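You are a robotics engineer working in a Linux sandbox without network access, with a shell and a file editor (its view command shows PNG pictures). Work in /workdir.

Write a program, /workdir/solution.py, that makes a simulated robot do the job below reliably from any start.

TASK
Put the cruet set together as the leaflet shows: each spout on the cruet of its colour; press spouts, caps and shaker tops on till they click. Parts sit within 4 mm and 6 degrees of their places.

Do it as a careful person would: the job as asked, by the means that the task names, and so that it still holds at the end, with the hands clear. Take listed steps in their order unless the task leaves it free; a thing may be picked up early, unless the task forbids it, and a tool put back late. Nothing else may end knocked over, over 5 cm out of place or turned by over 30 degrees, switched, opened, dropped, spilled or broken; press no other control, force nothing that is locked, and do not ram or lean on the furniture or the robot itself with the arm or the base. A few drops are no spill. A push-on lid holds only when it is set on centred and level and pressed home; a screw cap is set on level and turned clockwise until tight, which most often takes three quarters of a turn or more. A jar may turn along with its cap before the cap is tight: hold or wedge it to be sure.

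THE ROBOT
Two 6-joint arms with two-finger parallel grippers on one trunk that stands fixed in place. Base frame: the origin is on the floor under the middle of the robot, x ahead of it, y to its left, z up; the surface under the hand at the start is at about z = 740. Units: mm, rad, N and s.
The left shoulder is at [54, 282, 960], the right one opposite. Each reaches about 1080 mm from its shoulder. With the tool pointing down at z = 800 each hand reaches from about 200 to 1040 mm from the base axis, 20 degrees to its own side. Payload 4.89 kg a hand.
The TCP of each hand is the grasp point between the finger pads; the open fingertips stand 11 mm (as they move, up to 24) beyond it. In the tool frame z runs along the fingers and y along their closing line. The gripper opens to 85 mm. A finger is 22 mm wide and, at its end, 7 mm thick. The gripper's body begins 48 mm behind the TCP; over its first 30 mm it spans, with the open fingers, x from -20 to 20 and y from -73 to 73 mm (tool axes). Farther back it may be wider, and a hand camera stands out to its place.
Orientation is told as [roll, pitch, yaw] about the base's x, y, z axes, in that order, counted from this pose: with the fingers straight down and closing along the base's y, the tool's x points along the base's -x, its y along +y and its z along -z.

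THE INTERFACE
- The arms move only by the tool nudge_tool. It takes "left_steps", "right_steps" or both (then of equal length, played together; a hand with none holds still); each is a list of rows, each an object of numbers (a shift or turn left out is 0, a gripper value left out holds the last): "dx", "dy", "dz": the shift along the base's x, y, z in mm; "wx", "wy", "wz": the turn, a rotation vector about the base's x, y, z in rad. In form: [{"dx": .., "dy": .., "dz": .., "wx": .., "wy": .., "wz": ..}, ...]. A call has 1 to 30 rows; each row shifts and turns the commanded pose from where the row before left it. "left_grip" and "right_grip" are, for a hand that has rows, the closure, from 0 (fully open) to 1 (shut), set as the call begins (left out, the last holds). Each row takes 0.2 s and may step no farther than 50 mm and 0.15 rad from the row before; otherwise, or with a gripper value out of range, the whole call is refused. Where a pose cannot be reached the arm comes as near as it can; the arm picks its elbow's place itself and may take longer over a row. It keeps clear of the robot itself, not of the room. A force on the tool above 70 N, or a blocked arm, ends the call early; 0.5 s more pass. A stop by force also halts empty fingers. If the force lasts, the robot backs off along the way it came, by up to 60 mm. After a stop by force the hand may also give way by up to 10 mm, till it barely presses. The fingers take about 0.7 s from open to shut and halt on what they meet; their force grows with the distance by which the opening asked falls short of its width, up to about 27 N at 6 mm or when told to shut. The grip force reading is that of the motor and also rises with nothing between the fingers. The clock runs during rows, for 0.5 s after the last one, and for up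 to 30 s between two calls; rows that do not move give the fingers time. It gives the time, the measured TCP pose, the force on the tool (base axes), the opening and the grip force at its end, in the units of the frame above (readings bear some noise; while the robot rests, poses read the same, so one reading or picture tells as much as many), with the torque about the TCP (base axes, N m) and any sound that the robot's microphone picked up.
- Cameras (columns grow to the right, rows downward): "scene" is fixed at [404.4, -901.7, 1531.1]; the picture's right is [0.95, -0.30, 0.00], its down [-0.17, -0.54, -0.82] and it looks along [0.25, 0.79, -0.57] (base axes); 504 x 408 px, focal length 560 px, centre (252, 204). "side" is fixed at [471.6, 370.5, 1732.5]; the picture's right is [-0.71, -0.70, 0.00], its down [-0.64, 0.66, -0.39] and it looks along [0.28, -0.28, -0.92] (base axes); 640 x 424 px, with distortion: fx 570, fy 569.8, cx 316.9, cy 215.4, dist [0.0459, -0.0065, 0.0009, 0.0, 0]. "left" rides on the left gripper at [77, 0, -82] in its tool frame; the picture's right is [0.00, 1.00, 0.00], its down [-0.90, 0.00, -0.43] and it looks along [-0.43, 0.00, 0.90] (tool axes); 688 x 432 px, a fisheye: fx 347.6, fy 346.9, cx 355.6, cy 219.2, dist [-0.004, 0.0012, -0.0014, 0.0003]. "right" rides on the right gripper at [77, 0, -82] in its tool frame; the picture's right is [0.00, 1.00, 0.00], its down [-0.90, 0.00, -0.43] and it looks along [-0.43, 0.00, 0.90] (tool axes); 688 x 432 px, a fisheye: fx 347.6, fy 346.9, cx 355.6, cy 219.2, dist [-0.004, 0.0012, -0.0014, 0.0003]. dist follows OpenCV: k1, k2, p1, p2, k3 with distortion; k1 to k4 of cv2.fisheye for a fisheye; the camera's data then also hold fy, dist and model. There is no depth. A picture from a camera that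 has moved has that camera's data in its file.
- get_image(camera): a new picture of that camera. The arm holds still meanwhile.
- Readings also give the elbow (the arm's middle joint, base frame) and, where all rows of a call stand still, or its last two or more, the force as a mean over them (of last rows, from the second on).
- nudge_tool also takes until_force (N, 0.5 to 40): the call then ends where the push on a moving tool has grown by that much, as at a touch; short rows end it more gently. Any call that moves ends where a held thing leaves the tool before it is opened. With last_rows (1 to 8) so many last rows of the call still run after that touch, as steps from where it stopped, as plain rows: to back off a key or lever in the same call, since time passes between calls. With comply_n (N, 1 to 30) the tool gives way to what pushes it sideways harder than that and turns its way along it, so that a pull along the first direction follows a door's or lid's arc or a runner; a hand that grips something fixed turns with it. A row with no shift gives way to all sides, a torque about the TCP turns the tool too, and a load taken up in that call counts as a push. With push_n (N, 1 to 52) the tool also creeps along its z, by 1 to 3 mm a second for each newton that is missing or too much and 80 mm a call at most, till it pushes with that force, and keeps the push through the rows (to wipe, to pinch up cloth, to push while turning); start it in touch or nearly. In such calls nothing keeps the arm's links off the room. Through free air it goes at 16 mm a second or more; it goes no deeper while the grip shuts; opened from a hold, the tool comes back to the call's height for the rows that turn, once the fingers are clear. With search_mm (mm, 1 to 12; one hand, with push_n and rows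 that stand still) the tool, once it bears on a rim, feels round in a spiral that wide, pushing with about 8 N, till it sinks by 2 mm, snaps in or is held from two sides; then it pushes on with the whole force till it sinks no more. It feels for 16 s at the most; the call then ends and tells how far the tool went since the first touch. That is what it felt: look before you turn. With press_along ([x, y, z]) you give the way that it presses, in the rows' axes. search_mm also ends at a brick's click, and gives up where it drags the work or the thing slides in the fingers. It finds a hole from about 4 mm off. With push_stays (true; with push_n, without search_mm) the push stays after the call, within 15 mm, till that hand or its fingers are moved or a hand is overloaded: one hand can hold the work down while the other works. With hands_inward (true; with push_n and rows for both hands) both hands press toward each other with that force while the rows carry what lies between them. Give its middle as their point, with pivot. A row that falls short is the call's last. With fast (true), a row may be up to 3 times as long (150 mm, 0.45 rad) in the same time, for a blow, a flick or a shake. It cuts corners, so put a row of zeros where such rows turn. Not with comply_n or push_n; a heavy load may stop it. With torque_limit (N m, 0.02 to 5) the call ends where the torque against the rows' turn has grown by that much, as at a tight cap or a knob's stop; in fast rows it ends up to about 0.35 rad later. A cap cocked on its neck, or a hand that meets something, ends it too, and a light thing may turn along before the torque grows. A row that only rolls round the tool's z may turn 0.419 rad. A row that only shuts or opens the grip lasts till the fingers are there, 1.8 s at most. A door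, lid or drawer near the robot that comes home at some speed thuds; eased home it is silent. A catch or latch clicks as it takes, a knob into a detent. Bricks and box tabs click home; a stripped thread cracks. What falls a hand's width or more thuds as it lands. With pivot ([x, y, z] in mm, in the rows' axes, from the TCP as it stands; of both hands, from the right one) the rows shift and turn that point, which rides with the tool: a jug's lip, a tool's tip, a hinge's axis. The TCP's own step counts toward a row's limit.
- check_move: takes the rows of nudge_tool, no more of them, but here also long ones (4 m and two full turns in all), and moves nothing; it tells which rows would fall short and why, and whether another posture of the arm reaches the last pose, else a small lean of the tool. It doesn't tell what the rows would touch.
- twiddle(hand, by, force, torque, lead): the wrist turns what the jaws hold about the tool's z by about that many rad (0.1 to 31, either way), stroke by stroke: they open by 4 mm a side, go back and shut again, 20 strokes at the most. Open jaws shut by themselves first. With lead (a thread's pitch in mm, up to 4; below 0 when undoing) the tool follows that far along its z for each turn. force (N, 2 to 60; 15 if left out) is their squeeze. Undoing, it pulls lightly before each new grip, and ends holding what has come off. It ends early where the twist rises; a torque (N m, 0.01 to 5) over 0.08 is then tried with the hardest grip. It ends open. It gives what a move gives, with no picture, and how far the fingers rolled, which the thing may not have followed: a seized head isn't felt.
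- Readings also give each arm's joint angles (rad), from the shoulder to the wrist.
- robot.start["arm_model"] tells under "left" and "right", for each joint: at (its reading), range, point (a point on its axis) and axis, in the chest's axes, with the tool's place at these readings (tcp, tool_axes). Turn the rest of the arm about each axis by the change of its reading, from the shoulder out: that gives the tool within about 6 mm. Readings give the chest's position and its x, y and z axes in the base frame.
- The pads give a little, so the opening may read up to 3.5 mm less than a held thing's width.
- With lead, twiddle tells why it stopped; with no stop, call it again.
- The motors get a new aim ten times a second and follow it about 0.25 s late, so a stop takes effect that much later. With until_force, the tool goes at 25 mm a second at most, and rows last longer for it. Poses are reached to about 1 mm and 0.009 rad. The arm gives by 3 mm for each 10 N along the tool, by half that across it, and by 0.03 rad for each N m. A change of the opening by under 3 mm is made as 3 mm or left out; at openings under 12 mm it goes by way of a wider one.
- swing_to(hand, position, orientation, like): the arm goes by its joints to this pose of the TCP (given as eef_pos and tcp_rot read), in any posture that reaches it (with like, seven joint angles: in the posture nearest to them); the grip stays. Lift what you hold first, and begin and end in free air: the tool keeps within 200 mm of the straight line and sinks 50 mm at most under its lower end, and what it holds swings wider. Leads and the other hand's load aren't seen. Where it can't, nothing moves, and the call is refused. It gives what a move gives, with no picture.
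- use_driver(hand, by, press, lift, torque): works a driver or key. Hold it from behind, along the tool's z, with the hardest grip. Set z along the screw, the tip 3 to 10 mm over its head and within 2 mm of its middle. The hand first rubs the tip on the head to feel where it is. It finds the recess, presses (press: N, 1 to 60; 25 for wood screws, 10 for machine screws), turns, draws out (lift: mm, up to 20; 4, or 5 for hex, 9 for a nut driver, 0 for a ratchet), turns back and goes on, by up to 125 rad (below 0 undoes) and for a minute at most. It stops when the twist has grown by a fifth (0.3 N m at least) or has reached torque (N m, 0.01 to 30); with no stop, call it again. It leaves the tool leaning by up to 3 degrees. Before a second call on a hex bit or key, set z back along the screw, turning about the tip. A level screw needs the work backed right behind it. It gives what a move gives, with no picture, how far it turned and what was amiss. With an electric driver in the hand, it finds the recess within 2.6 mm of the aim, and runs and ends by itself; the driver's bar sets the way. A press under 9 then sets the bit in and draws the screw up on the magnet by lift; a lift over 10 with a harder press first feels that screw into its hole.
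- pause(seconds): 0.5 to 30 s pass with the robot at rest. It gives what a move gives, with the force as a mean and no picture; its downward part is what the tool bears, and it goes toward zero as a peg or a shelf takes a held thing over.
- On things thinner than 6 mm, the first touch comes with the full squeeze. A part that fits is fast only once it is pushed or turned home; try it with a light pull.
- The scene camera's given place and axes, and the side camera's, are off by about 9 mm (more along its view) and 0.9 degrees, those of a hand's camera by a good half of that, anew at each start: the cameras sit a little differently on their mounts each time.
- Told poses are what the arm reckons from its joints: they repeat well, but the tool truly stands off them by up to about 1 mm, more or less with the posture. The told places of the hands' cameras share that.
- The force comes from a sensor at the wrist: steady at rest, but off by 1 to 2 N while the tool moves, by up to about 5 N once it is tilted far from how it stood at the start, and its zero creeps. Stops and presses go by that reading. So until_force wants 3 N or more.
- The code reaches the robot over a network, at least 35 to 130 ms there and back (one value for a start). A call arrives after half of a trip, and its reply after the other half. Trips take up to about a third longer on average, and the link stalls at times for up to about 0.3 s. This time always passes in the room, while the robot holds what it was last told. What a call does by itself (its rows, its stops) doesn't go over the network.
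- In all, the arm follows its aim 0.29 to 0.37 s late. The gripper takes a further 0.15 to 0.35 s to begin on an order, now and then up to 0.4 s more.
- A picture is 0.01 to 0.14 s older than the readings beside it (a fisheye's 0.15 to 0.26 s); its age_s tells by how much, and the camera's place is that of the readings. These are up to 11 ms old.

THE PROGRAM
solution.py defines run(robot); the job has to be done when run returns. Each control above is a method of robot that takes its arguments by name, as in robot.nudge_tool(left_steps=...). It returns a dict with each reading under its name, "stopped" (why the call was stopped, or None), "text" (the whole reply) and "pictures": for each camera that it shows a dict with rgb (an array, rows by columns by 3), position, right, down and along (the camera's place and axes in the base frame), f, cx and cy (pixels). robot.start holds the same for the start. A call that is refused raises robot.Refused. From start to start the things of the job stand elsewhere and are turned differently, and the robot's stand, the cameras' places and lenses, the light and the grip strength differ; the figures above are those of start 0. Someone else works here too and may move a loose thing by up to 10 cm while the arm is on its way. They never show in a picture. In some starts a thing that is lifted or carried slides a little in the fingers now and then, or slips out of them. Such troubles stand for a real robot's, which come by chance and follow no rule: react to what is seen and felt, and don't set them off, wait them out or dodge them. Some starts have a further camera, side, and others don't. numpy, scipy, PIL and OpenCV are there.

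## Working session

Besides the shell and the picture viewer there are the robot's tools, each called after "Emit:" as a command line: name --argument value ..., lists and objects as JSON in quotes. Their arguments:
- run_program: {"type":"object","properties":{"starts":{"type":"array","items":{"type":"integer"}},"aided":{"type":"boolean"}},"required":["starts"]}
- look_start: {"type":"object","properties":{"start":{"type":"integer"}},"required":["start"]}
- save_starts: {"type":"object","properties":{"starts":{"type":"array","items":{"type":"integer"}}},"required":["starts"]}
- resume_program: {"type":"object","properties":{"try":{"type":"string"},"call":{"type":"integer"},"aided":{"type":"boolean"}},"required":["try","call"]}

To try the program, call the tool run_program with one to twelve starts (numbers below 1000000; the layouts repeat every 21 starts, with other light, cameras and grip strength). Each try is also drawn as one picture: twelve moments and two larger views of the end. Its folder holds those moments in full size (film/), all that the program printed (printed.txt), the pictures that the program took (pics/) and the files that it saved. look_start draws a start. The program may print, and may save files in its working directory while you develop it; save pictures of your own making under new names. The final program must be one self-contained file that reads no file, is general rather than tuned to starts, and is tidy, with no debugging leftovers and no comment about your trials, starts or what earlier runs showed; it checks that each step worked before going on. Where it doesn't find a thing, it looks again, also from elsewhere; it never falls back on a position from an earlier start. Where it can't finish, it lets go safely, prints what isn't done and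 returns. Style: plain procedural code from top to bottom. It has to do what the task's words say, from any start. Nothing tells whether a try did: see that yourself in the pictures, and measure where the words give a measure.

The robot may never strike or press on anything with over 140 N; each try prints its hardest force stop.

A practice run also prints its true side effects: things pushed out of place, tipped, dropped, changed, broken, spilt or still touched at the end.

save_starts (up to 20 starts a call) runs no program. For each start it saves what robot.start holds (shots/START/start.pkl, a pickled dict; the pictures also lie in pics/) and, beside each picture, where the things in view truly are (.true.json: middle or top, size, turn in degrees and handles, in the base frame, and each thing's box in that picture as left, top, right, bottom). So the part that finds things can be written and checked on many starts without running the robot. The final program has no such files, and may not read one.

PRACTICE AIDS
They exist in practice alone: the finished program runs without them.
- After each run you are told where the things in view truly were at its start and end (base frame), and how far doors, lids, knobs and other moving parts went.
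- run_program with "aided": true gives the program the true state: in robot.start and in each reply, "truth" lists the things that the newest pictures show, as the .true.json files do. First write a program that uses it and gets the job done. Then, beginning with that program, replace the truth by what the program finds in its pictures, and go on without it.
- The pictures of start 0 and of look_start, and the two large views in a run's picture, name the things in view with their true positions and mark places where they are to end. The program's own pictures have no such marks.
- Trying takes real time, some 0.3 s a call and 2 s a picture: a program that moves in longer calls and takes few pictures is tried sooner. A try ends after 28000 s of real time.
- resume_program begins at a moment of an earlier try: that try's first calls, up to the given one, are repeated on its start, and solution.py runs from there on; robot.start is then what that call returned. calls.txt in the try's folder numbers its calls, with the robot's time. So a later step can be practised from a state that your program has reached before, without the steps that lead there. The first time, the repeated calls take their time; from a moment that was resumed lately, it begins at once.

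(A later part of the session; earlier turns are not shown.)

Emit:
run_program --starts '[34,35,36,37,38,39,40,44,47,48,49,52]' --aided true

```text
start 34: the program ran to its end; ended at 559 s after 342 calls; force stops 0; side effects: none; picture: runs/013_start34/film.png
truly, at the start (base frame, mm): marble cruet stand middle [548.0, 509.0, 763.0], turned 175.0 degrees; short divider middle [511.0, 822.0, 761.0], turned -97.0 degrees; short divider middle [566.0, 815.0, 761.0], turned -97.0 degrees; long divider middle [620.0, 808.0, 761.0], turned -97.0 degrees; brown soy cruet middle [573.0, 312.0, 788.0], turned -92.0 degrees; blue vinegar cruet middle [571.0, 232.0, 788.0], turned -92.0 degrees; yellow patis cruet middle [568.0, 152.0, 788.0], turned -92.0 degrees; red ketchup cruet middle [493.0, 314.0, 788.0], turned -92.0 degrees; square salt shaker middle [491.0, 234.0, 788.0], turned -92.0 degrees; square pepper shaker middle [498.0, 151.0, 788.0], turned -161.0 degrees; brown cruet spout middle [385.0, 209.0, 760.0], turned -92.0 degrees; white spout cap middle [414.0, 910.0, 752.0], turned -97.0 degrees; blue cruet spout middle [389.0, 325.0, 760.0], turned -92.0 degrees; white spout cap middle [407.0, 860.0, 752.0], turned -97.0 degrees; yellow cruet spout middle [365.0, 145.0, 760.0], turned 33.0 degrees; white spout cap middle [401.0, 811.0, 752.0], turned -97.0 degrees
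truly, at the end (base frame, mm): marble cruet stand middle [548.0, 509.0, 763.0], turned 175.0 degrees; short divider middle [575.0, 507.0, 769.0], turned -95.0 degrees; short divider middle [520.0, 512.0, 769.0], turned -95.0 degrees; long divider middle [547.0, 510.0, 769.0], turned 175.0 degrees; brown soy cruet middle [601.0, 477.0, 796.0], turned -96.0 degrees; blue vinegar cruet middle [490.0, 486.0, 796.0], turned -96.0 degrees; yellow patis cruet middle [606.0, 533.0, 796.0], turned -5.0 degrees; red ketchup cruet middle [495.0, 543.0, 796.0], turned -95.0 degrees; square salt shaker middle [550.0, 538.0, 796.0], turned -4.0 degrees; square pepper shaker middle [546.0, 482.0, 796.0], turned -95.0 degrees; brown cruet spout middle [601.0, 477.0, 844.0], turned -52.0 degrees; white spout cap middle [495.0, 543.0, 858.0], turned -131.0 degrees; blue cruet spout middle [490.0, 486.0, 844.0], turned -69.0 degrees; white spout cap middle [606.0, 533.0, 858.0], turned -132.0 degrees; yellow cruet spout middle [606.0, 533.0, 844.0], turned 83.0 degrees; white spout cap middle [490.0, 486.0, 858.0], turned -135.0 degrees

start 35: the program ran to its end; ended at 620 s after 397 calls; force stops 0; side effects: none; picture: runs/013_start35/film.png
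truly, at the start (base frame, mm): marble cruet stand middle [486.0, 563.0, 763.0], turned -24.0 degrees; short divider middle [450.0, 878.0, 761.0], turned -95.0 degrees; short divider middle [504.0, 874.0, 761.0], turned -95.0 degrees; long divider middle [559.0, 869.0, 761.0], turned -95.0 degrees; brown soy cruet middle [528.0, 369.0, 788.0], turned -90.0 degrees; blue vinegar cruet middle [527.0, 289.0, 788.0], turned -90.0 degrees; yellow patis cruet middle [536.0, 221.0, 788.0], turned 110.0 degrees; red ketchup cruet middle [448.0, 369.0, 788.0], turned -90.0 degrees; square salt shaker middle [447.0, 289.0, 788.0], turned -90.0 degrees; square pepper shaker middle [447.0, 209.0, 788.0], turned -90.0 degrees; brown cruet spout middle [309.0, 189.0, 760.0], turned -109.0 degrees; white spout cap middle [348.0, 963.0, 752.0], turned -95.0 degrees; blue cruet spout middle [343.0, 377.0, 760.0], turned -90.0 degrees; white spout cap middle [344.0, 913.0, 752.0], turned -95.0 degrees; yellow cruet spout middle [378.0, 205.0, 760.0], turned 128.0 degrees; white spout cap middle [340.0, 863.0, 752.0], turned -95.0 degrees
truly, at the end (base frame, mm): marble cruet stand middle [486.0, 563.0, 763.0], turned -24.0 degrees; short divider middle [512.0, 551.0, 769.0], turned -115.0 degrees; short divider middle [461.0, 574.0, 769.0], turned -115.0 degrees; long divider middle [486.0, 563.0, 769.0], turned 155.0 degrees; brown soy cruet middle [526.0, 514.0, 796.0], turned -114.0 degrees; blue vinegar cruet middle [425.0, 561.0, 796.0], turned -24.0 degrees; yellow patis cruet middle [550.0, 565.0, 796.0], turned 155.0 degrees; red ketchup cruet middle [448.0, 612.0, 796.0], turned -24.0 degrees; square salt shaker middle [499.0, 589.0, 796.0], turned -24.0 degrees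; square pepper shaker middle [475.0, 537.0, 796.0], turned -24.0 degrees; brown cruet spout middle [526.0, 514.0, 844.0], turned -118.0 degrees; white spout cap middle [448.0, 612.0, 858.0], turned -120.0 degrees; blue cruet spout middle [425.0, 561.0, 844.0], turned -72.0 degrees; white spout cap middle [550.0, 565.0, 858.0], turned -135.0 degrees; yellow cruet spout middle [550.0, 565.0, 844.0], turned 175.0 degrees; white spout cap middle [425.0, 561.0, 858.0], turned -119.0 degrees

start 36: the program ran to its end; ended at 562 s after 360 calls; force stops 0; side effects: none; picture: runs/013_start36/film.png
truly, at the start (base frame, mm): marble cruet stand middle [787.0, -67.0, 763.0], turned 146.0 degrees; short divider middle [959.0, 182.0, 761.0], turned -157.0 degrees; short divider middle [981.0, 131.0, 761.0], turned -157.0 degrees; long divider middle [1003.0, 81.0, 761.0], turned -157.0 degrees; brown soy cruet middle [689.0, -219.0, 788.0], turned -134.0 degrees; blue vinegar cruet middle [633.0, -277.0, 788.0], turned -134.0 degrees; yellow patis cruet middle [594.0, -342.0, 788.0], turned -134.0 degrees; red ketchup cruet middle [631.0, -164.0, 788.0], turned -134.0 degrees; square salt shaker middle [576.0, -221.0, 788.0], turned -134.0 degrees; square pepper shaker middle [518.0, -261.0, 788.0], turned 132.0 degrees; brown cruet spout middle [480.0, -169.0, 760.0], turned -134.0 degrees; white spout cap middle [985.0, 311.0, 752.0], turned -157.0 degrees; blue cruet spout middle [561.0, -86.0, 760.0], turned -134.0 degrees; white spout cap middle [939.0, 291.0, 752.0], turned -157.0 degrees; yellow cruet spout middle [440.0, -211.0, 760.0], turned -134.0 degrees; white spout cap middle [893.0, 271.0, 752.0], turned -157.0 degrees
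truly, at the end (base frame, mm): marble cruet stand middle [787.0, -67.0, 763.0], turned 146.0 degrees; short divider middle [810.0, -83.0, 769.0], turned -125.0 degrees; short divider middle [764.0, -51.0, 769.0], turned -124.0 degrees; long divider middle [787.0, -67.0, 769.0], turned 146.0 degrees; brown soy cruet middle [818.0, -121.0, 796.0], turned -125.0 degrees; blue vinegar cruet middle [726.0, -59.0, 796.0], turned -124.0 degrees; yellow patis cruet middle [850.0, -76.0, 796.0], turned -125.0 degrees; red ketchup cruet middle [757.0, -12.0, 796.0], turned -125.0 degrees; square salt shaker middle [803.0, -43.0, 796.0], turned -125.0 degrees; square pepper shaker middle [771.0, -90.0, 796.0], turned 145.0 degrees; brown cruet spout middle [818.0, -121.0, 844.0], turned -140.0 degrees; white spout cap middle [757.0, -12.0, 858.0], turned -176.0 degrees; blue cruet spout middle [726.0, -59.0, 844.0], turned -124.0 degrees; white spout cap middle [850.0, -76.0, 858.0], turned -176.0 degrees; yellow cruet spout middle [850.0, -76.0, 844.0], turned -109.0 degrees; white spout cap middle [726.0, -59.0, 858.0], turned 145.0 degrees

start 37: the program ran to its end; ended at 470 s after 258 calls; force stops 0; side effects: none; picture: runs/013_start37/film.png
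truly, at the start (base frame, mm): marble cruet stand middle [756.0, 72.0, 763.0], turned 132.0 degrees; short divider middle [966.0, 332.0, 761.0], turned -124.0 degrees; short divider middle [1012.0, 301.0, 761.0], turned -124.0 degrees; long divider middle [1058.0, 271.0, 761.0], turned -124.0 degrees; brown soy cruet middle [686.0, -85.0, 788.0], turned -135.0 degrees; blue vinegar cruet middle [629.0, -142.0, 788.0], turned -135.0 degrees; yellow patis cruet middle [573.0, -198.0, 788.0], turned -135.0 degrees; red ketchup cruet middle [629.0, -28.0, 788.0], turned -135.0 degrees; square salt shaker middle [573.0, -85.0, 788.0], turned -135.0 degrees; square pepper shaker middle [515.0, -132.0, 788.0], turned 40.0 degrees; brown cruet spout middle [460.0, -28.0, 760.0], turned 151.0 degrees; white spout cap middle [918.0, 454.0, 752.0], turned -124.0 degrees; blue cruet spout middle [560.0, 51.0, 760.0], turned -135.0 degrees; white spout cap middle [890.0, 413.0, 752.0], turned -124.0 degrees; yellow cruet spout middle [448.0, -108.0, 760.0], turned -75.0 degrees; white spout cap middle [862.0, 371.0, 752.0], turned -124.0 degrees
truly, at the end (base frame, mm): marble cruet stand middle [756.0, 72.0, 763.0], turned 132.0 degrees; short divider middle [774.0, 50.0, 769.0], turned -138.0 degrees; short divider middle [737.0, 92.0, 769.0], turned -138.0 degrees; long divider middle [755.0, 71.0, 769.0], turned 132.0 degrees; brown soy cruet middle [772.0, 11.0, 796.0], turned -140.0 degrees; blue vinegar cruet middle [697.0, 95.0, 796.0], turned -139.0 degrees; yellow patis cruet middle [813.0, 49.0, 796.0], turned -139.0 degrees; red ketchup cruet middle [754.0, 138.0, 817.0], turned -138.0 degrees; square salt shaker middle [777.0, 91.0, 796.0], turned -139.0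 degrees; square pepper shaker middle [734.0, 53.0, 796.0], turned 42.0 degrees; brown cruet spout middle [460.0, -28.0, 760.0], turned 151.0 degrees; white spout cap middle [919.0, 453.0, 752.0], turned -124.0 degrees; blue cruet spout middle [560.0, 51.0, 760.0], turned -135.0 degrees; white spout cap middle [891.0, 412.0, 752.0], turned -124.0 degrees; yellow cruet spout middle [448.0, -108.0, 760.0], turned -75.0 degrees; white spout cap middle [863.0, 371.0, 752.0], turned -124.0 degrees
Not done from here on: red bottle

start 38: the program ran to its end; ended at 581 s after 371 calls; force stops 0; side effects: none; picture: runs/013_start38/film.png
truly, at the start (base frame, mm): marble cruet stand middle [832.0, 31.0, 763.0], turned -58.0 degrees; short divider middle [1009.0, 228.0, 761.0], turned -135.0 degrees; short divider middle [1048.0, 190.0, 761.0], turned -135.0 degrees; long divider middle [1087.0, 151.0, 761.0], turned -135.0 degrees; brown soy cruet middle [739.0, -127.0, 788.0], turned -128.0 degrees; blue vinegar cruet middle [689.0, -190.0, 788.0], turned -128.0 degrees; yellow patis cruet middle [640.0, -253.0, 788.0], turned -128.0 degrees; red ketchup cruet middle [676.0, -78.0, 788.0], turned -128.0 degrees; square salt shaker middle [626.0, -141.0, 788.0], turned -128.0 degrees; square pepper shaker middle [577.0, -204.0, 788.0], turned -128.0 degrees; brown cruet spout middle [512.0, -84.0, 760.0], turned 107.0 degrees; white spout cap middle [985.0, 358.0, 752.0], turned -135.0 degrees; blue cruet spout middle [597.0, -8.0, 760.0], turned -128.0 degrees; white spout cap middle [950.0, 322.0, 752.0], turned -135.0 degrees; yellow cruet spout middle [515.0, -171.0, 760.0], turned -35.0 degrees; white spout cap middle [914.0, 287.0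, 752.0], turned -135.0 degrees
truly, at the end (base frame, mm): marble cruet stand middle [832.0, 31.0, 763.0], turned -58.0 degrees; short divider middle [847.0, 8.0, 769.0], turned -147.0 degrees; short divider middle [816.0, 55.0, 769.0], turned -148.0 degrees; long divider middle [832.0, 31.0, 769.0], turned 122.0 degrees; brown soy cruet middle [838.0, -31.0, 796.0], turned -147.0 degrees; blue vinegar cruet middle [778.0, 63.0, 796.0], turned -148.0 degrees; yellow patis cruet middle [885.0, 0.0, 796.0], turned -147.0 degrees; red ketchup cruet middle [825.0, 93.0, 796.0], turned -148.0 degrees; square salt shaker middle [856.0, 46.0, 796.0], turned -148.0 degrees; square pepper shaker middle [809.0, 16.0, 796.0], turned -148.0 degrees; brown cruet spout middle [838.0, -31.0, 844.0], turned 109.0 degrees; white spout cap middle [984.0, 357.0, 752.0], turned -135.0 degrees; blue cruet spout middle [778.0, 63.0, 844.0], turned -140.0 degrees; white spout cap middle [886.0, 0.0, 859.0], turned -148.0 degrees; yellow cruet spout middle [885.0, 0.0, 844.0], turned -3.0 degrees; white spout cap middle [778.0, 63.0, 858.0], turned -147.0 degrees
Not done from here on: yellow spout cap

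start 39: the program ran to its end; ended at 569 s after 356 calls; force stops 0; side effects: none; picture: runs/013_start39/film.png
truly, at the start (base frame, mm): marble cruet stand middle [761.0, 98.0, 763.0], turned -59.0 degrees; short divider middle [972.0, 266.0, 761.0], turned -136.0 degrees; short divider middle [1010.0, 227.0, 761.0], turned -136.0 degrees; long divider middle [1049.0, 187.0, 761.0], turned -136.0 degrees; brown soy cruet middle [727.0, -129.0, 788.0], turned -136.0 degrees; blue vinegar cruet middle [670.0, -185.0, 788.0], turned -136.0 degrees; yellow patis cruet middle [613.0, -240.0, 788.0], turned -136.0 degrees; red ketchup cruet middle [671.0, -71.0, 788.0], turned -136.0 degrees; square salt shaker middle [614.0, -127.0, 788.0], turned -136.0 degrees; square pepper shaker middle [557.0, -183.0, 788.0], turned -136.0 degrees; brown cruet spout middle [520.0, -72.0, 760.0], turned -136.0 degrees; white spout cap middle [950.0, 396.0, 752.0], turned -136.0 degrees; blue cruet spout middle [603.0, 9.0, 760.0], turned -136.0 degrees; white spout cap middle [914.0, 361.0, 752.0], turned -136.0 degrees; yellow cruet spout middle [485.0, -141.0, 760.0], turned 168.0 degrees; white spout cap middle [879.0, 326.0, 752.0], turned -136.0 degrees
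truly, at the end (base frame, mm): marble cruet stand middle [761.0, 98.0, 763.0], turned -59.0 degrees; short divider middle [775.0, 73.0, 769.0], turned -149.0 degrees; short divider middle [747.0, 121.0, 769.0], turned -149.0 degrees; long divider middle [761.0, 98.0, 769.0], turned -59.0 degrees; brown soy cruet middle [766.0, 35.0, 796.0], turned -147.0 degrees; blue vinegar cruet middle [709.0, 131.0, 796.0], turned -148.0 degrees; yellow patis cruet middle [814.0, 63.0, 796.0], turned -59.0 degrees; red ketchup cruet middle [756.0, 160.0, 796.0], turned -149.0 degrees; square salt shaker middle [786.0, 112.0, 796.0], turned -149.0 degrees; square pepper shaker middle [738.0, 83.0, 796.0], turned -149.0 degrees; brown cruet spout middle [766.0, 35.0, 844.0], turned -147.0 degrees; white spout cap middle [756.0, 160.0, 858.0], turned -149.0 degrees; blue cruet spout middle [709.0, 131.0, 844.0], turned -150.0 degrees; white spout cap middle [814.0, 63.0, 858.0], turned -150.0 degrees; yellow cruet spout middle [814.0, 63.0, 844.0], turned -176.0 degrees; white spout cap middle [709.0, 131.0, 858.0], turned -150.0 degrees

start 40: the program ran to its end; ended at 529 s after 340 calls; force stops 0; side effects: none; picture: runs/013_start40/film.png
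truly, at the start (base frame, mm): marble cruet stand middle [785.0, 122.0, 763.0], turned 114.0 degrees; short divider middle [1009.0, 289.0, 761.0], turned -146.0 degrees; short divider middle [1040.0, 244.0, 761.0], turned -146.0 degrees; long divider middle [1071.0, 199.0, 761.0], turned -146.0 degrees; brown soy cruet middle [706.0, -106.0, 788.0], turned -135.0 degrees; blue vinegar cruet middle [649.0, -162.0, 788.0], turned -135.0 degrees; yellow patis cruet middle [593.0, -219.0, 788.0], turned -135.0 degrees; red ketchup cruet middle [649.0, -49.0, 788.0], turned -135.0 degrees; square salt shaker middle [593.0, -106.0, 788.0], turned -135.0 degrees; square pepper shaker middle [518.0, -148.0, 788.0], turned -89.0 degrees; brown cruet spout middle [498.0, -52.0, 760.0], turned -135.0 degrees; white spout cap middle [1010.0, 421.0, 752.0], turned -146.0 degrees; blue cruet spout middle [580.0, 30.0, 760.0], turned -135.0 degrees; white spout cap middle [969.0, 392.0, 752.0], turned -146.0 degrees; yellow cruet spout middle [457.0, -93.0, 760.0], turned -135.0 degrees; white spout cap middle [927.0, 364.0, 752.0], turned -146.0 degrees
truly, at the end (base frame, mm): marble cruet stand middle [785.0, 122.0, 763.0], turned 114.0 degrees; short divider middle [796.0, 96.0, 769.0], turned -156.0 degrees; short divider middle [774.0, 147.0, 769.0], turned -156.0 degrees; long divider middle [785.0, 122.0, 769.0], turned -66.0 degrees; brown soy cruet middle [783.0, 59.0, 796.0], turned -155.0 degrees; blue vinegar cruet middle [737.0, 162.0, 796.0], turned -66.0 degrees; yellow patis cruet middle [833.0, 82.0, 796.0], turned -66.0 degrees; red ketchup cruet middle [789.0, 184.0, 796.0], turned -157.0 degrees; square salt shaker middle [811.0, 133.0, 796.0], turned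 -156.0 degrees; square pepper shaker middle [760.0, 111.0, 796.0], turned -65.0 degrees; brown cruet spout middle [783.0, 59.0, 844.0], turned -112.0 degrees; white spout cap middle [1010.0, 421.0, 752.0], turned -146.0 degrees; blue cruet spout middle [737.0, 162.0, 844.0], turned -112.0 degrees; white spout cap middle [969.0, 392.0, 752.0], turned -146.0 degrees; yellow cruet spout middle [833.0, 82.0, 844.0], turned -98.0 degrees; white spout cap middle [927.0, 364.0, 752.0], turned -146.0 degrees
Not done from here on: brown spout cap

start 44: the program ran to its end; ended at 567 s after 362 calls; force stops 0; side effects: none; picture: runs/013_start44/film.png
truly, at the start (base frame, mm): marble cruet stand middle [713.0, 14.0, 763.0], turned 169.0 degrees; short divider middle [989.0, 215.0, 761.0], turned -134.0 degrees; short divider middle [1029.0, 176.0, 761.0], turned -134.0 degrees; long divider middle [1069.0, 138.0, 761.0], turned -134.0 degrees; brown soy cruet middle [676.0, -230.0, 788.0], turned -132.0 degrees; blue vinegar cruet middle [622.0, -289.0, 788.0], turned -132.0 degrees; yellow patis cruet middle [583.0, -341.0, 788.0], turned 51.0 degrees; red ketchup cruet middle [617.0, -176.0, 788.0], turned -132.0 degrees; square salt shaker middle [563.0, -235.0, 788.0], turned -132.0 degrees; square pepper shaker middle [509.0, -294.0, 788.0], turned -132.0 degrees; brown cruet spout middle [466.0, -185.0, 760.0], turned -132.0 degrees; white spout cap middle [963.0, 343.0, 752.0], turned -134.0 degrees; blue cruet spout middle [544.0, -100.0, 760.0], turned -132.0 degrees; white spout cap middle [929.0, 307.0, 752.0], turned -134.0 degrees; yellow cruet spout middle [406.0, -224.0, 760.0], turned -14.0 degrees; white spout cap middle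 [894.0, 271.0, 752.0], turned -134.0 degrees
truly, at the end (base frame, mm): marble cruet stand middle [713.0, 14.0, 763.0], turned 169.0 degrees; short divider middle [741.0, 8.0, 769.0], turned -101.0 degrees; short divider middle [686.0, 19.0, 769.0], turned -101.0 degrees; long divider middle [714.0, 14.0, 769.0], turned -11.0 degrees; brown soy cruet middle [764.0, -25.0, 796.0], turned -101.0 degrees; blue vinegar cruet middle [654.0, -2.0, 796.0], turned -101.0 degrees; yellow patis cruet middle [773.0, 31.0, 796.0], turned 79.0 degrees; red ketchup cruet middle [664.0, 52.0, 796.0], turned -101.0 degrees; square salt shaker middle [719.0, 41.0, 796.0], turned -101.0 degrees; square pepper shaker middle [708.0, -13.0, 796.0], turned -101.0 degrees; brown cruet spout middle [764.0, -25.0, 844.0], turned -113.0 degrees; white spout cap middle [664.0, 52.0, 858.0], turned -160.0 degrees; blue cruet spout middle [654.0, -2.0, 844.0], turned -114.0 degrees; white spout cap middle [773.0, 31.0, 858.0], turned -161.0 degrees; yellow cruet spout middle [773.0, 31.0, 844.0], turned 16.0 degrees; white spout cap middle [654.0, -2.0, 858.0], turned -161.0 degrees

start 47: the program ran to its end; ended at 689 s after 419 calls; force stops 0; side effects: none; picture: runs/013_start47/film.png
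truly, at the start (base frame, mm): marble cruet stand middle [839.0, 172.0, 763.0], turned 164.0 degrees; short divider middle [1020.0, 394.0, 761.0], turned -133.0 degrees; short divider middle [1060.0, 357.0, 761.0], turned -133.0 degrees; long divider middle [1101.0, 320.0, 761.0], turned -133.0 degrees; brown soy cruet middle [739.0, -9.0, 788.0], turned -135.0 degrees; blue vinegar cruet middle [682.0, -65.0, 788.0], turned -135.0 degrees; yellow patis cruet middle [625.0, -121.0, 788.0], turned -135.0 degrees; red ketchup cruet middle [682.0, 48.0, 788.0], turned -135.0 degrees; square salt shaker middle [620.0, -17.0, 788.0], turned 51.0 degrees; square pepper shaker middle [569.0, -65.0, 788.0], turned -135.0 degrees; brown cruet spout middle [465.0, 28.0, 760.0], turned 128.0 degrees; white spout cap middle [992.0, 523.0, 752.0], turned -133.0 degrees; blue cruet spout middle [613.0, 127.0, 760.0], turned -135.0 degrees; white spout cap middle [958.0, 486.0, 752.0], turned -133.0 degrees; yellow cruet spout middle [516.0, -27.0, 760.0], turned 120.0 degrees; white spout cap middle [924.0, 449.0, 752.0], turned -133.0 degrees
truly, at the end (base frame, mm): marble cruet stand middle [839.0, 172.0, 763.0], turned 164.0 degrees; short divider middle [866.0, 164.0, 769.0], turned -106.0 degrees; short divider middle [812.0, 180.0, 769.0], turned -106.0 degrees; long divider middle [839.0, 172.0, 769.0], turned -16.0 degrees; brown soy cruet middle [886.0, 129.0, 796.0], turned -106.0 degrees; blue vinegar cruet middle [778.0, 160.0, 796.0], turned -105.0 degrees; yellow patis cruet middle [901.0, 183.0, 796.0], turned -105.0 degrees; red ketchup cruet middle [793.0, 214.0, 796.0], turned -106.0 degrees; square salt shaker middle [848.0, 199.0, 796.0], turned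 74.0 degrees; square pepper shaker middle [831.0, 145.0, 796.0], turned -105.0 degrees; brown cruet spout middle [886.0, 129.0, 844.0], turned 142.0 degrees; white spout cap middle [793.0, 214.0, 858.0], turned -149.0 degrees; blue cruet spout middle [778.0, 160.0, 844.0], turned -136.0 degrees; white spout cap middle [901.0, 183.0, 858.0], turned -148.0 degrees; yellow cruet spout middle [901.0, 183.0, 844.0], turned 153.0 degrees; white spout cap middle [778.0, 160.0, 858.0], turned -148.0 degrees

start 48: the program ran to its end; ended at 138 s after 75 calls; force stops 0; side effects: none; picture: runs/013_start48/film.png
truly, at the start (base frame, mm): marble cruet stand middle [863.0, 18.0, 763.0], turned -137.0 degrees; short divider middle [1028.0, 252.0, 761.0], turned -138.0 degrees; short divider middle [1065.0, 212.0, 761.0], turned -138.0 degrees; long divider middle [1102.0, 171.0, 761.0], turned -138.0 degrees; brown soy cruet middle [757.0, -156.0, 788.0], turned -135.0 degrees; blue vinegar cruet middle [700.0, -212.0, 788.0], turned -135.0 degrees; yellow patis cruet middle [643.0, -269.0, 788.0], turned -135.0 degrees; red ketchup cruet middle [700.0, -99.0, 788.0], turned -135.0 degrees; square salt shaker middle [626.0, -114.0, 788.0], turned 134.0 degrees; square pepper shaker middle [587.0, -212.0, 788.0], turned -135.0 degrees; brown cruet spout middle [486.0, -105.0, 760.0], turned -170.0 degrees; white spout cap middle [1011.0, 383.0, 752.0], turned -138.0 degrees; blue cruet spout middle [631.0, -20.0, 760.0], turned -135.0 degrees; white spout cap middle [974.0, 349.0, 752.0], turned -138.0 degrees; yellow cruet spout middle [571.0, -49.0, 760.0], turned -56.0 degrees; white spout cap middle [937.0, 316.0, 752.0], turned -138.0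 degrees
truly, at the end (base frame, mm): marble cruet stand middle [863.0, 18.0, 763.0], turned -137.0 degrees; short divider middle [842.0, -1.0, 769.0], turned 133.0 degrees; short divider middle [883.0, 37.0, 769.0], turned 133.0 degrees; long divider middle [1024.0, 255.0, 761.0], turned -138.0 degrees; brown soy cruet middle [757.0, -156.0, 788.0], turned -135.0 degrees; blue vinegar cruet middle [700.0, -212.0, 788.0], turned -135.0 degrees; yellow patis cruet middle [643.0, -269.0, 788.0], turned -135.0 degrees; red ketchup cruet middle [700.0, -99.0, 788.0], turned -135.0 degrees; square salt shaker middle [626.0, -114.0, 788.0], turned 134.0 degrees; square pepper shaker middle [587.0, -212.0, 788.0], turned -135.0 degrees; brown cruet spout middle [486.0, -105.0, 760.0], turned -170.0 degrees; white spout cap middle [935.0, 467.0, 752.0], turned -138.0 degrees; blue cruet spout middle [631.0, -20.0, 760.0], turned -135.0 degrees; white spout cap middle [894.0, 404.0, 752.0], turned -136.0 degrees; yellow cruet spout middle [571.0, -49.0, 760.0], turned -56.0 degrees; white spout cap middle [860.0, 400.0, 752.0], turned -138.0 degrees
Not done from here on: short divider 2

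start 49: the program ran to its end; ended at 689 s after 424 calls; force stops 0; side effects: none; picture: runs/013_start49/film.png
truly, at the start (base frame, mm): marble cruet stand middle [805.0, 136.0, 763.0], turned -151.0 degrees; short divider middle [1010.0, 379.0, 761.0], turned -125.0 degrees; short divider middle [1055.0, 348.0, 761.0], turned -125.0 degrees; long divider middle [1100.0, 316.0, 761.0], turned -125.0 degrees; brown soy cruet middle [700.0, -39.0, 788.0], turned -133.0 degrees; blue vinegar cruet middle [645.0, -97.0, 788.0], turned -133.0 degrees; yellow patis cruet middle [590.0, -156.0, 788.0], turned -133.0 degrees; red ketchup cruet middle [642.0, 16.0, 788.0], turned -133.0 degrees; square salt shaker middle [587.0, -42.0, 788.0], turned -133.0 degrees; square pepper shaker middle [532.0, -101.0, 788.0], turned -133.0 degrees; brown cruet spout middle [491.0, 8.0, 760.0], turned -133.0 degrees; white spout cap middle [964.0, 502.0, 752.0], turned -125.0 degrees; blue cruet spout middle [570.0, 93.0, 760.0], turned -133.0 degrees; white spout cap middle [936.0, 462.0, 752.0], turned -125.0 degrees; yellow cruet spout middle [472.0, -80.0, 760.0], turned 58.0 degrees; white spout cap middle [907.0, 421.0, 752.0], turned -125.0 degrees
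truly, at the end (base frame, mm): marble cruet stand middle [805.0, 136.0, 763.0], turned -151.0 degrees; short divider middle [829.0, 149.0, 769.0], turned 118.0 degrees; short divider middle [781.0, 122.0, 769.0], turned 119.0 degrees; long divider middle [805.0, 136.0, 769.0], turned -151.0 degrees; brown soy cruet middle [743.0, 134.0, 796.0], turned -61.0 degrees; blue vinegar cruet middle [841.0, 187.0, 796.0], turned -151.0 degrees; yellow patis cruet middle [769.0, 84.0, 796.0], turned -151.0 degrees; red ketchup cruet middle [868.0, 138.0, 796.0], turned -152.0 degrees; square salt shaker middle [819.0, 111.0, 796.0], turned -152.0 degrees; square pepper shaker middle [792.0, 160.0, 796.0], turned -152.0 degrees; brown cruet spout middle [743.0, 134.0, 844.0], turned -104.0 degrees; white spout cap middle [868.0, 138.0, 858.0], turned -158.0 degrees; blue cruet spout middle [841.0, 187.0, 844.0], turned -121.0 degrees; white spout cap middle [769.0, 84.0, 858.0], turned -158.0 degrees; yellow cruet spout middle [769.0, 84.0, 844.0], turned 87.0 degrees; white spout cap middle [841.0, 187.0, 858.0], turned -142.0 degrees

start 52: the program ran to its end; ended at 592 s after 355 calls; force stops 0; side effects: none; picture: runs/013_start52/film.png
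truly, at the start (base frame, mm): marble cruet stand middle [733.0, 74.0, 763.0], turned -152.0 degrees; short divider middle [991.0, 239.0, 761.0], turned -136.0 degrees; short divider middle [1029.0, 199.0, 761.0], turned -136.0 degrees; long divider middle [1068.0, 160.0, 761.0], turned -136.0 degrees; brown soy cruet middle [663.0, -151.0, 788.0], turned -136.0 degrees; blue vinegar cruet middle [606.0, -207.0, 788.0], turned -136.0 degrees; yellow patis cruet middle [549.0, -263.0, 788.0], turned -136.0 degrees; red ketchup cruet middle [607.0, -94.0, 788.0], turned -136.0 degrees; square salt shaker middle [572.0, -152.0, 788.0], turned 144.0 degrees; square pepper shaker middle [493.0, -205.0, 788.0], turned -136.0 degrees; brown cruet spout middle [456.0, -95.0, 760.0], turned -136.0 degrees; white spout cap middle [970.0, 369.0, 752.0], turned -136.0 degrees; blue cruet spout middle [539.0, -14.0, 760.0], turned -136.0 degrees; white spout cap middle [934.0, 334.0, 752.0], turned -136.0 degrees; yellow cruet spout middle [395.0, -130.0, 760.0], turned -134.0 degrees; white spout cap middle [898.0, 299.0, 752.0], turned -136.0 degrees
truly, at the end (base frame, mm): marble cruet stand middle [733.0, 74.0, 763.0], turned -152.0 degrees; short divider middle [708.0, 60.0, 769.0], turned 118.0 degrees; short divider middle [757.0, 86.0, 769.0], turned 118.0 degrees; long divider middle [732.0, 73.0, 769.0], turned -152.0 degrees; brown soy cruet middle [671.0, 72.0, 796.0], turned -153.0 degrees; blue vinegar cruet middle [770.0, 125.0, 796.0], turned -61.0 degrees; yellow patis cruet middle [697.0, 23.0, 796.0], turned -152.0 degrees; red ketchup cruet middle [796.0, 76.0, 796.0], turned -152.0 degrees; square salt shaker middle [746.0, 49.0, 796.0], turned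 117.0 degrees; square pepper shaker middle [720.0, 99.0, 796.0], turned -152.0 degrees; brown cruet spout middle [671.0, 72.0, 844.0], turned -107.0 degrees; white spout cap middle [970.0, 369.0, 752.0], turned -136.0 degrees; blue cruet spout middle [770.0, 125.0, 844.0], turned -122.0 degrees; white spout cap middle [697.0, 22.0, 859.0], turned -168.0 degrees; yellow cruet spout middle [697.0, 23.0, 844.0], turned -106.0 degrees; white spout cap middle [770.0, 125.0, 858.0], turned -152.0 degrees
Not done from here on: yellow spout cap
```

```bash
cd /workdir && ls && ls runs | tail -30 && wc -l src/*.py
```

```text
build.py
dev.py
digest.py
exp1.py
exp2.py
exp3.py
exp4.py
he0.npy
he6.npy
hooks.py
inhand.py
kin.py
lib0.py
meas.py
mont.py
pics
pressstat.py
reach.py
reach2.py
runs
shots
solution.py
src
start0
summ.py
t1.py
t2.py
tr.py
tune.py
v
vis0.py
011_start21
011_start22
011_start23
011_start24
011_start25
011_start26
011_start28
011_start29
011_start30
011_start31
011_start32
011_start33
012_start22
012_start23
012_start24
012_start29
012_start32
012_start33
013_start34
013_start35
013_start36
013_start37
013_start38
013_start39
013_start40
013_start44
013_start47
013_start48
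013_start49
013_start52
  139 src/a_head.py
  292 src/b_vision.py
  153 src/c_motion.py
  160 src/d_world.py
  430 src/e_hands.py
 1174 total
```

```bash
cd /workdir && python3 summ.py 013 2>&1 | head -120
```

```text
34 | 19 |  | 
35 | 19 | short divider 1: picks 0.22,0.14,0.24 touch 33.2,33.4,33.4,33.9,33.9,33.5,0.0 resurvey; brown spout: picks 0.31,0.36 resurvey; brown spout cap: restand; blue spout cap: restand | 
36 | 19 |  | 
37 | 11 | brown bottle: resurvey; yellow bottle: picks 0.30,0.32 LOST resurvey; red bottle: touch  LOST resurvey | Not done from here on: red bottle
38 | 18 | yellow bottle: restand; blue spout: resurvey; yellow spout cap: noclick noclick | Not done from here on: yellow spout cap
39 | 19 |  | 
40 | 16 | long divider: touch 36.3,-0.3; brown spout cap: noclick noclick | Not done from here on: brown spout cap
44 | 19 |  | 
47 | 19 | short divider 1: touch 11.4,0.3; long divider: picks 0.55,0.53 touch 33.2,33.0,32.8,32.8,33.4,32.8,0.0; yellow spout: picks 0.00,0.35 resurvey | 
48 | 2 |  | Not done from here on: short divider 2
49 | 19 | short divider 1: picks 0.47,0.48 LOST; short divider 2: touch 37.5,0.5 resurvey; long divider: picks 0.56,0.53 touch 32.6,31.8,30.8,32.3,32.9,32.4,0.5 | 
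52 | 18 | yellow spout cap: noclick noclick | Not done from here on: yellow spout cap
```

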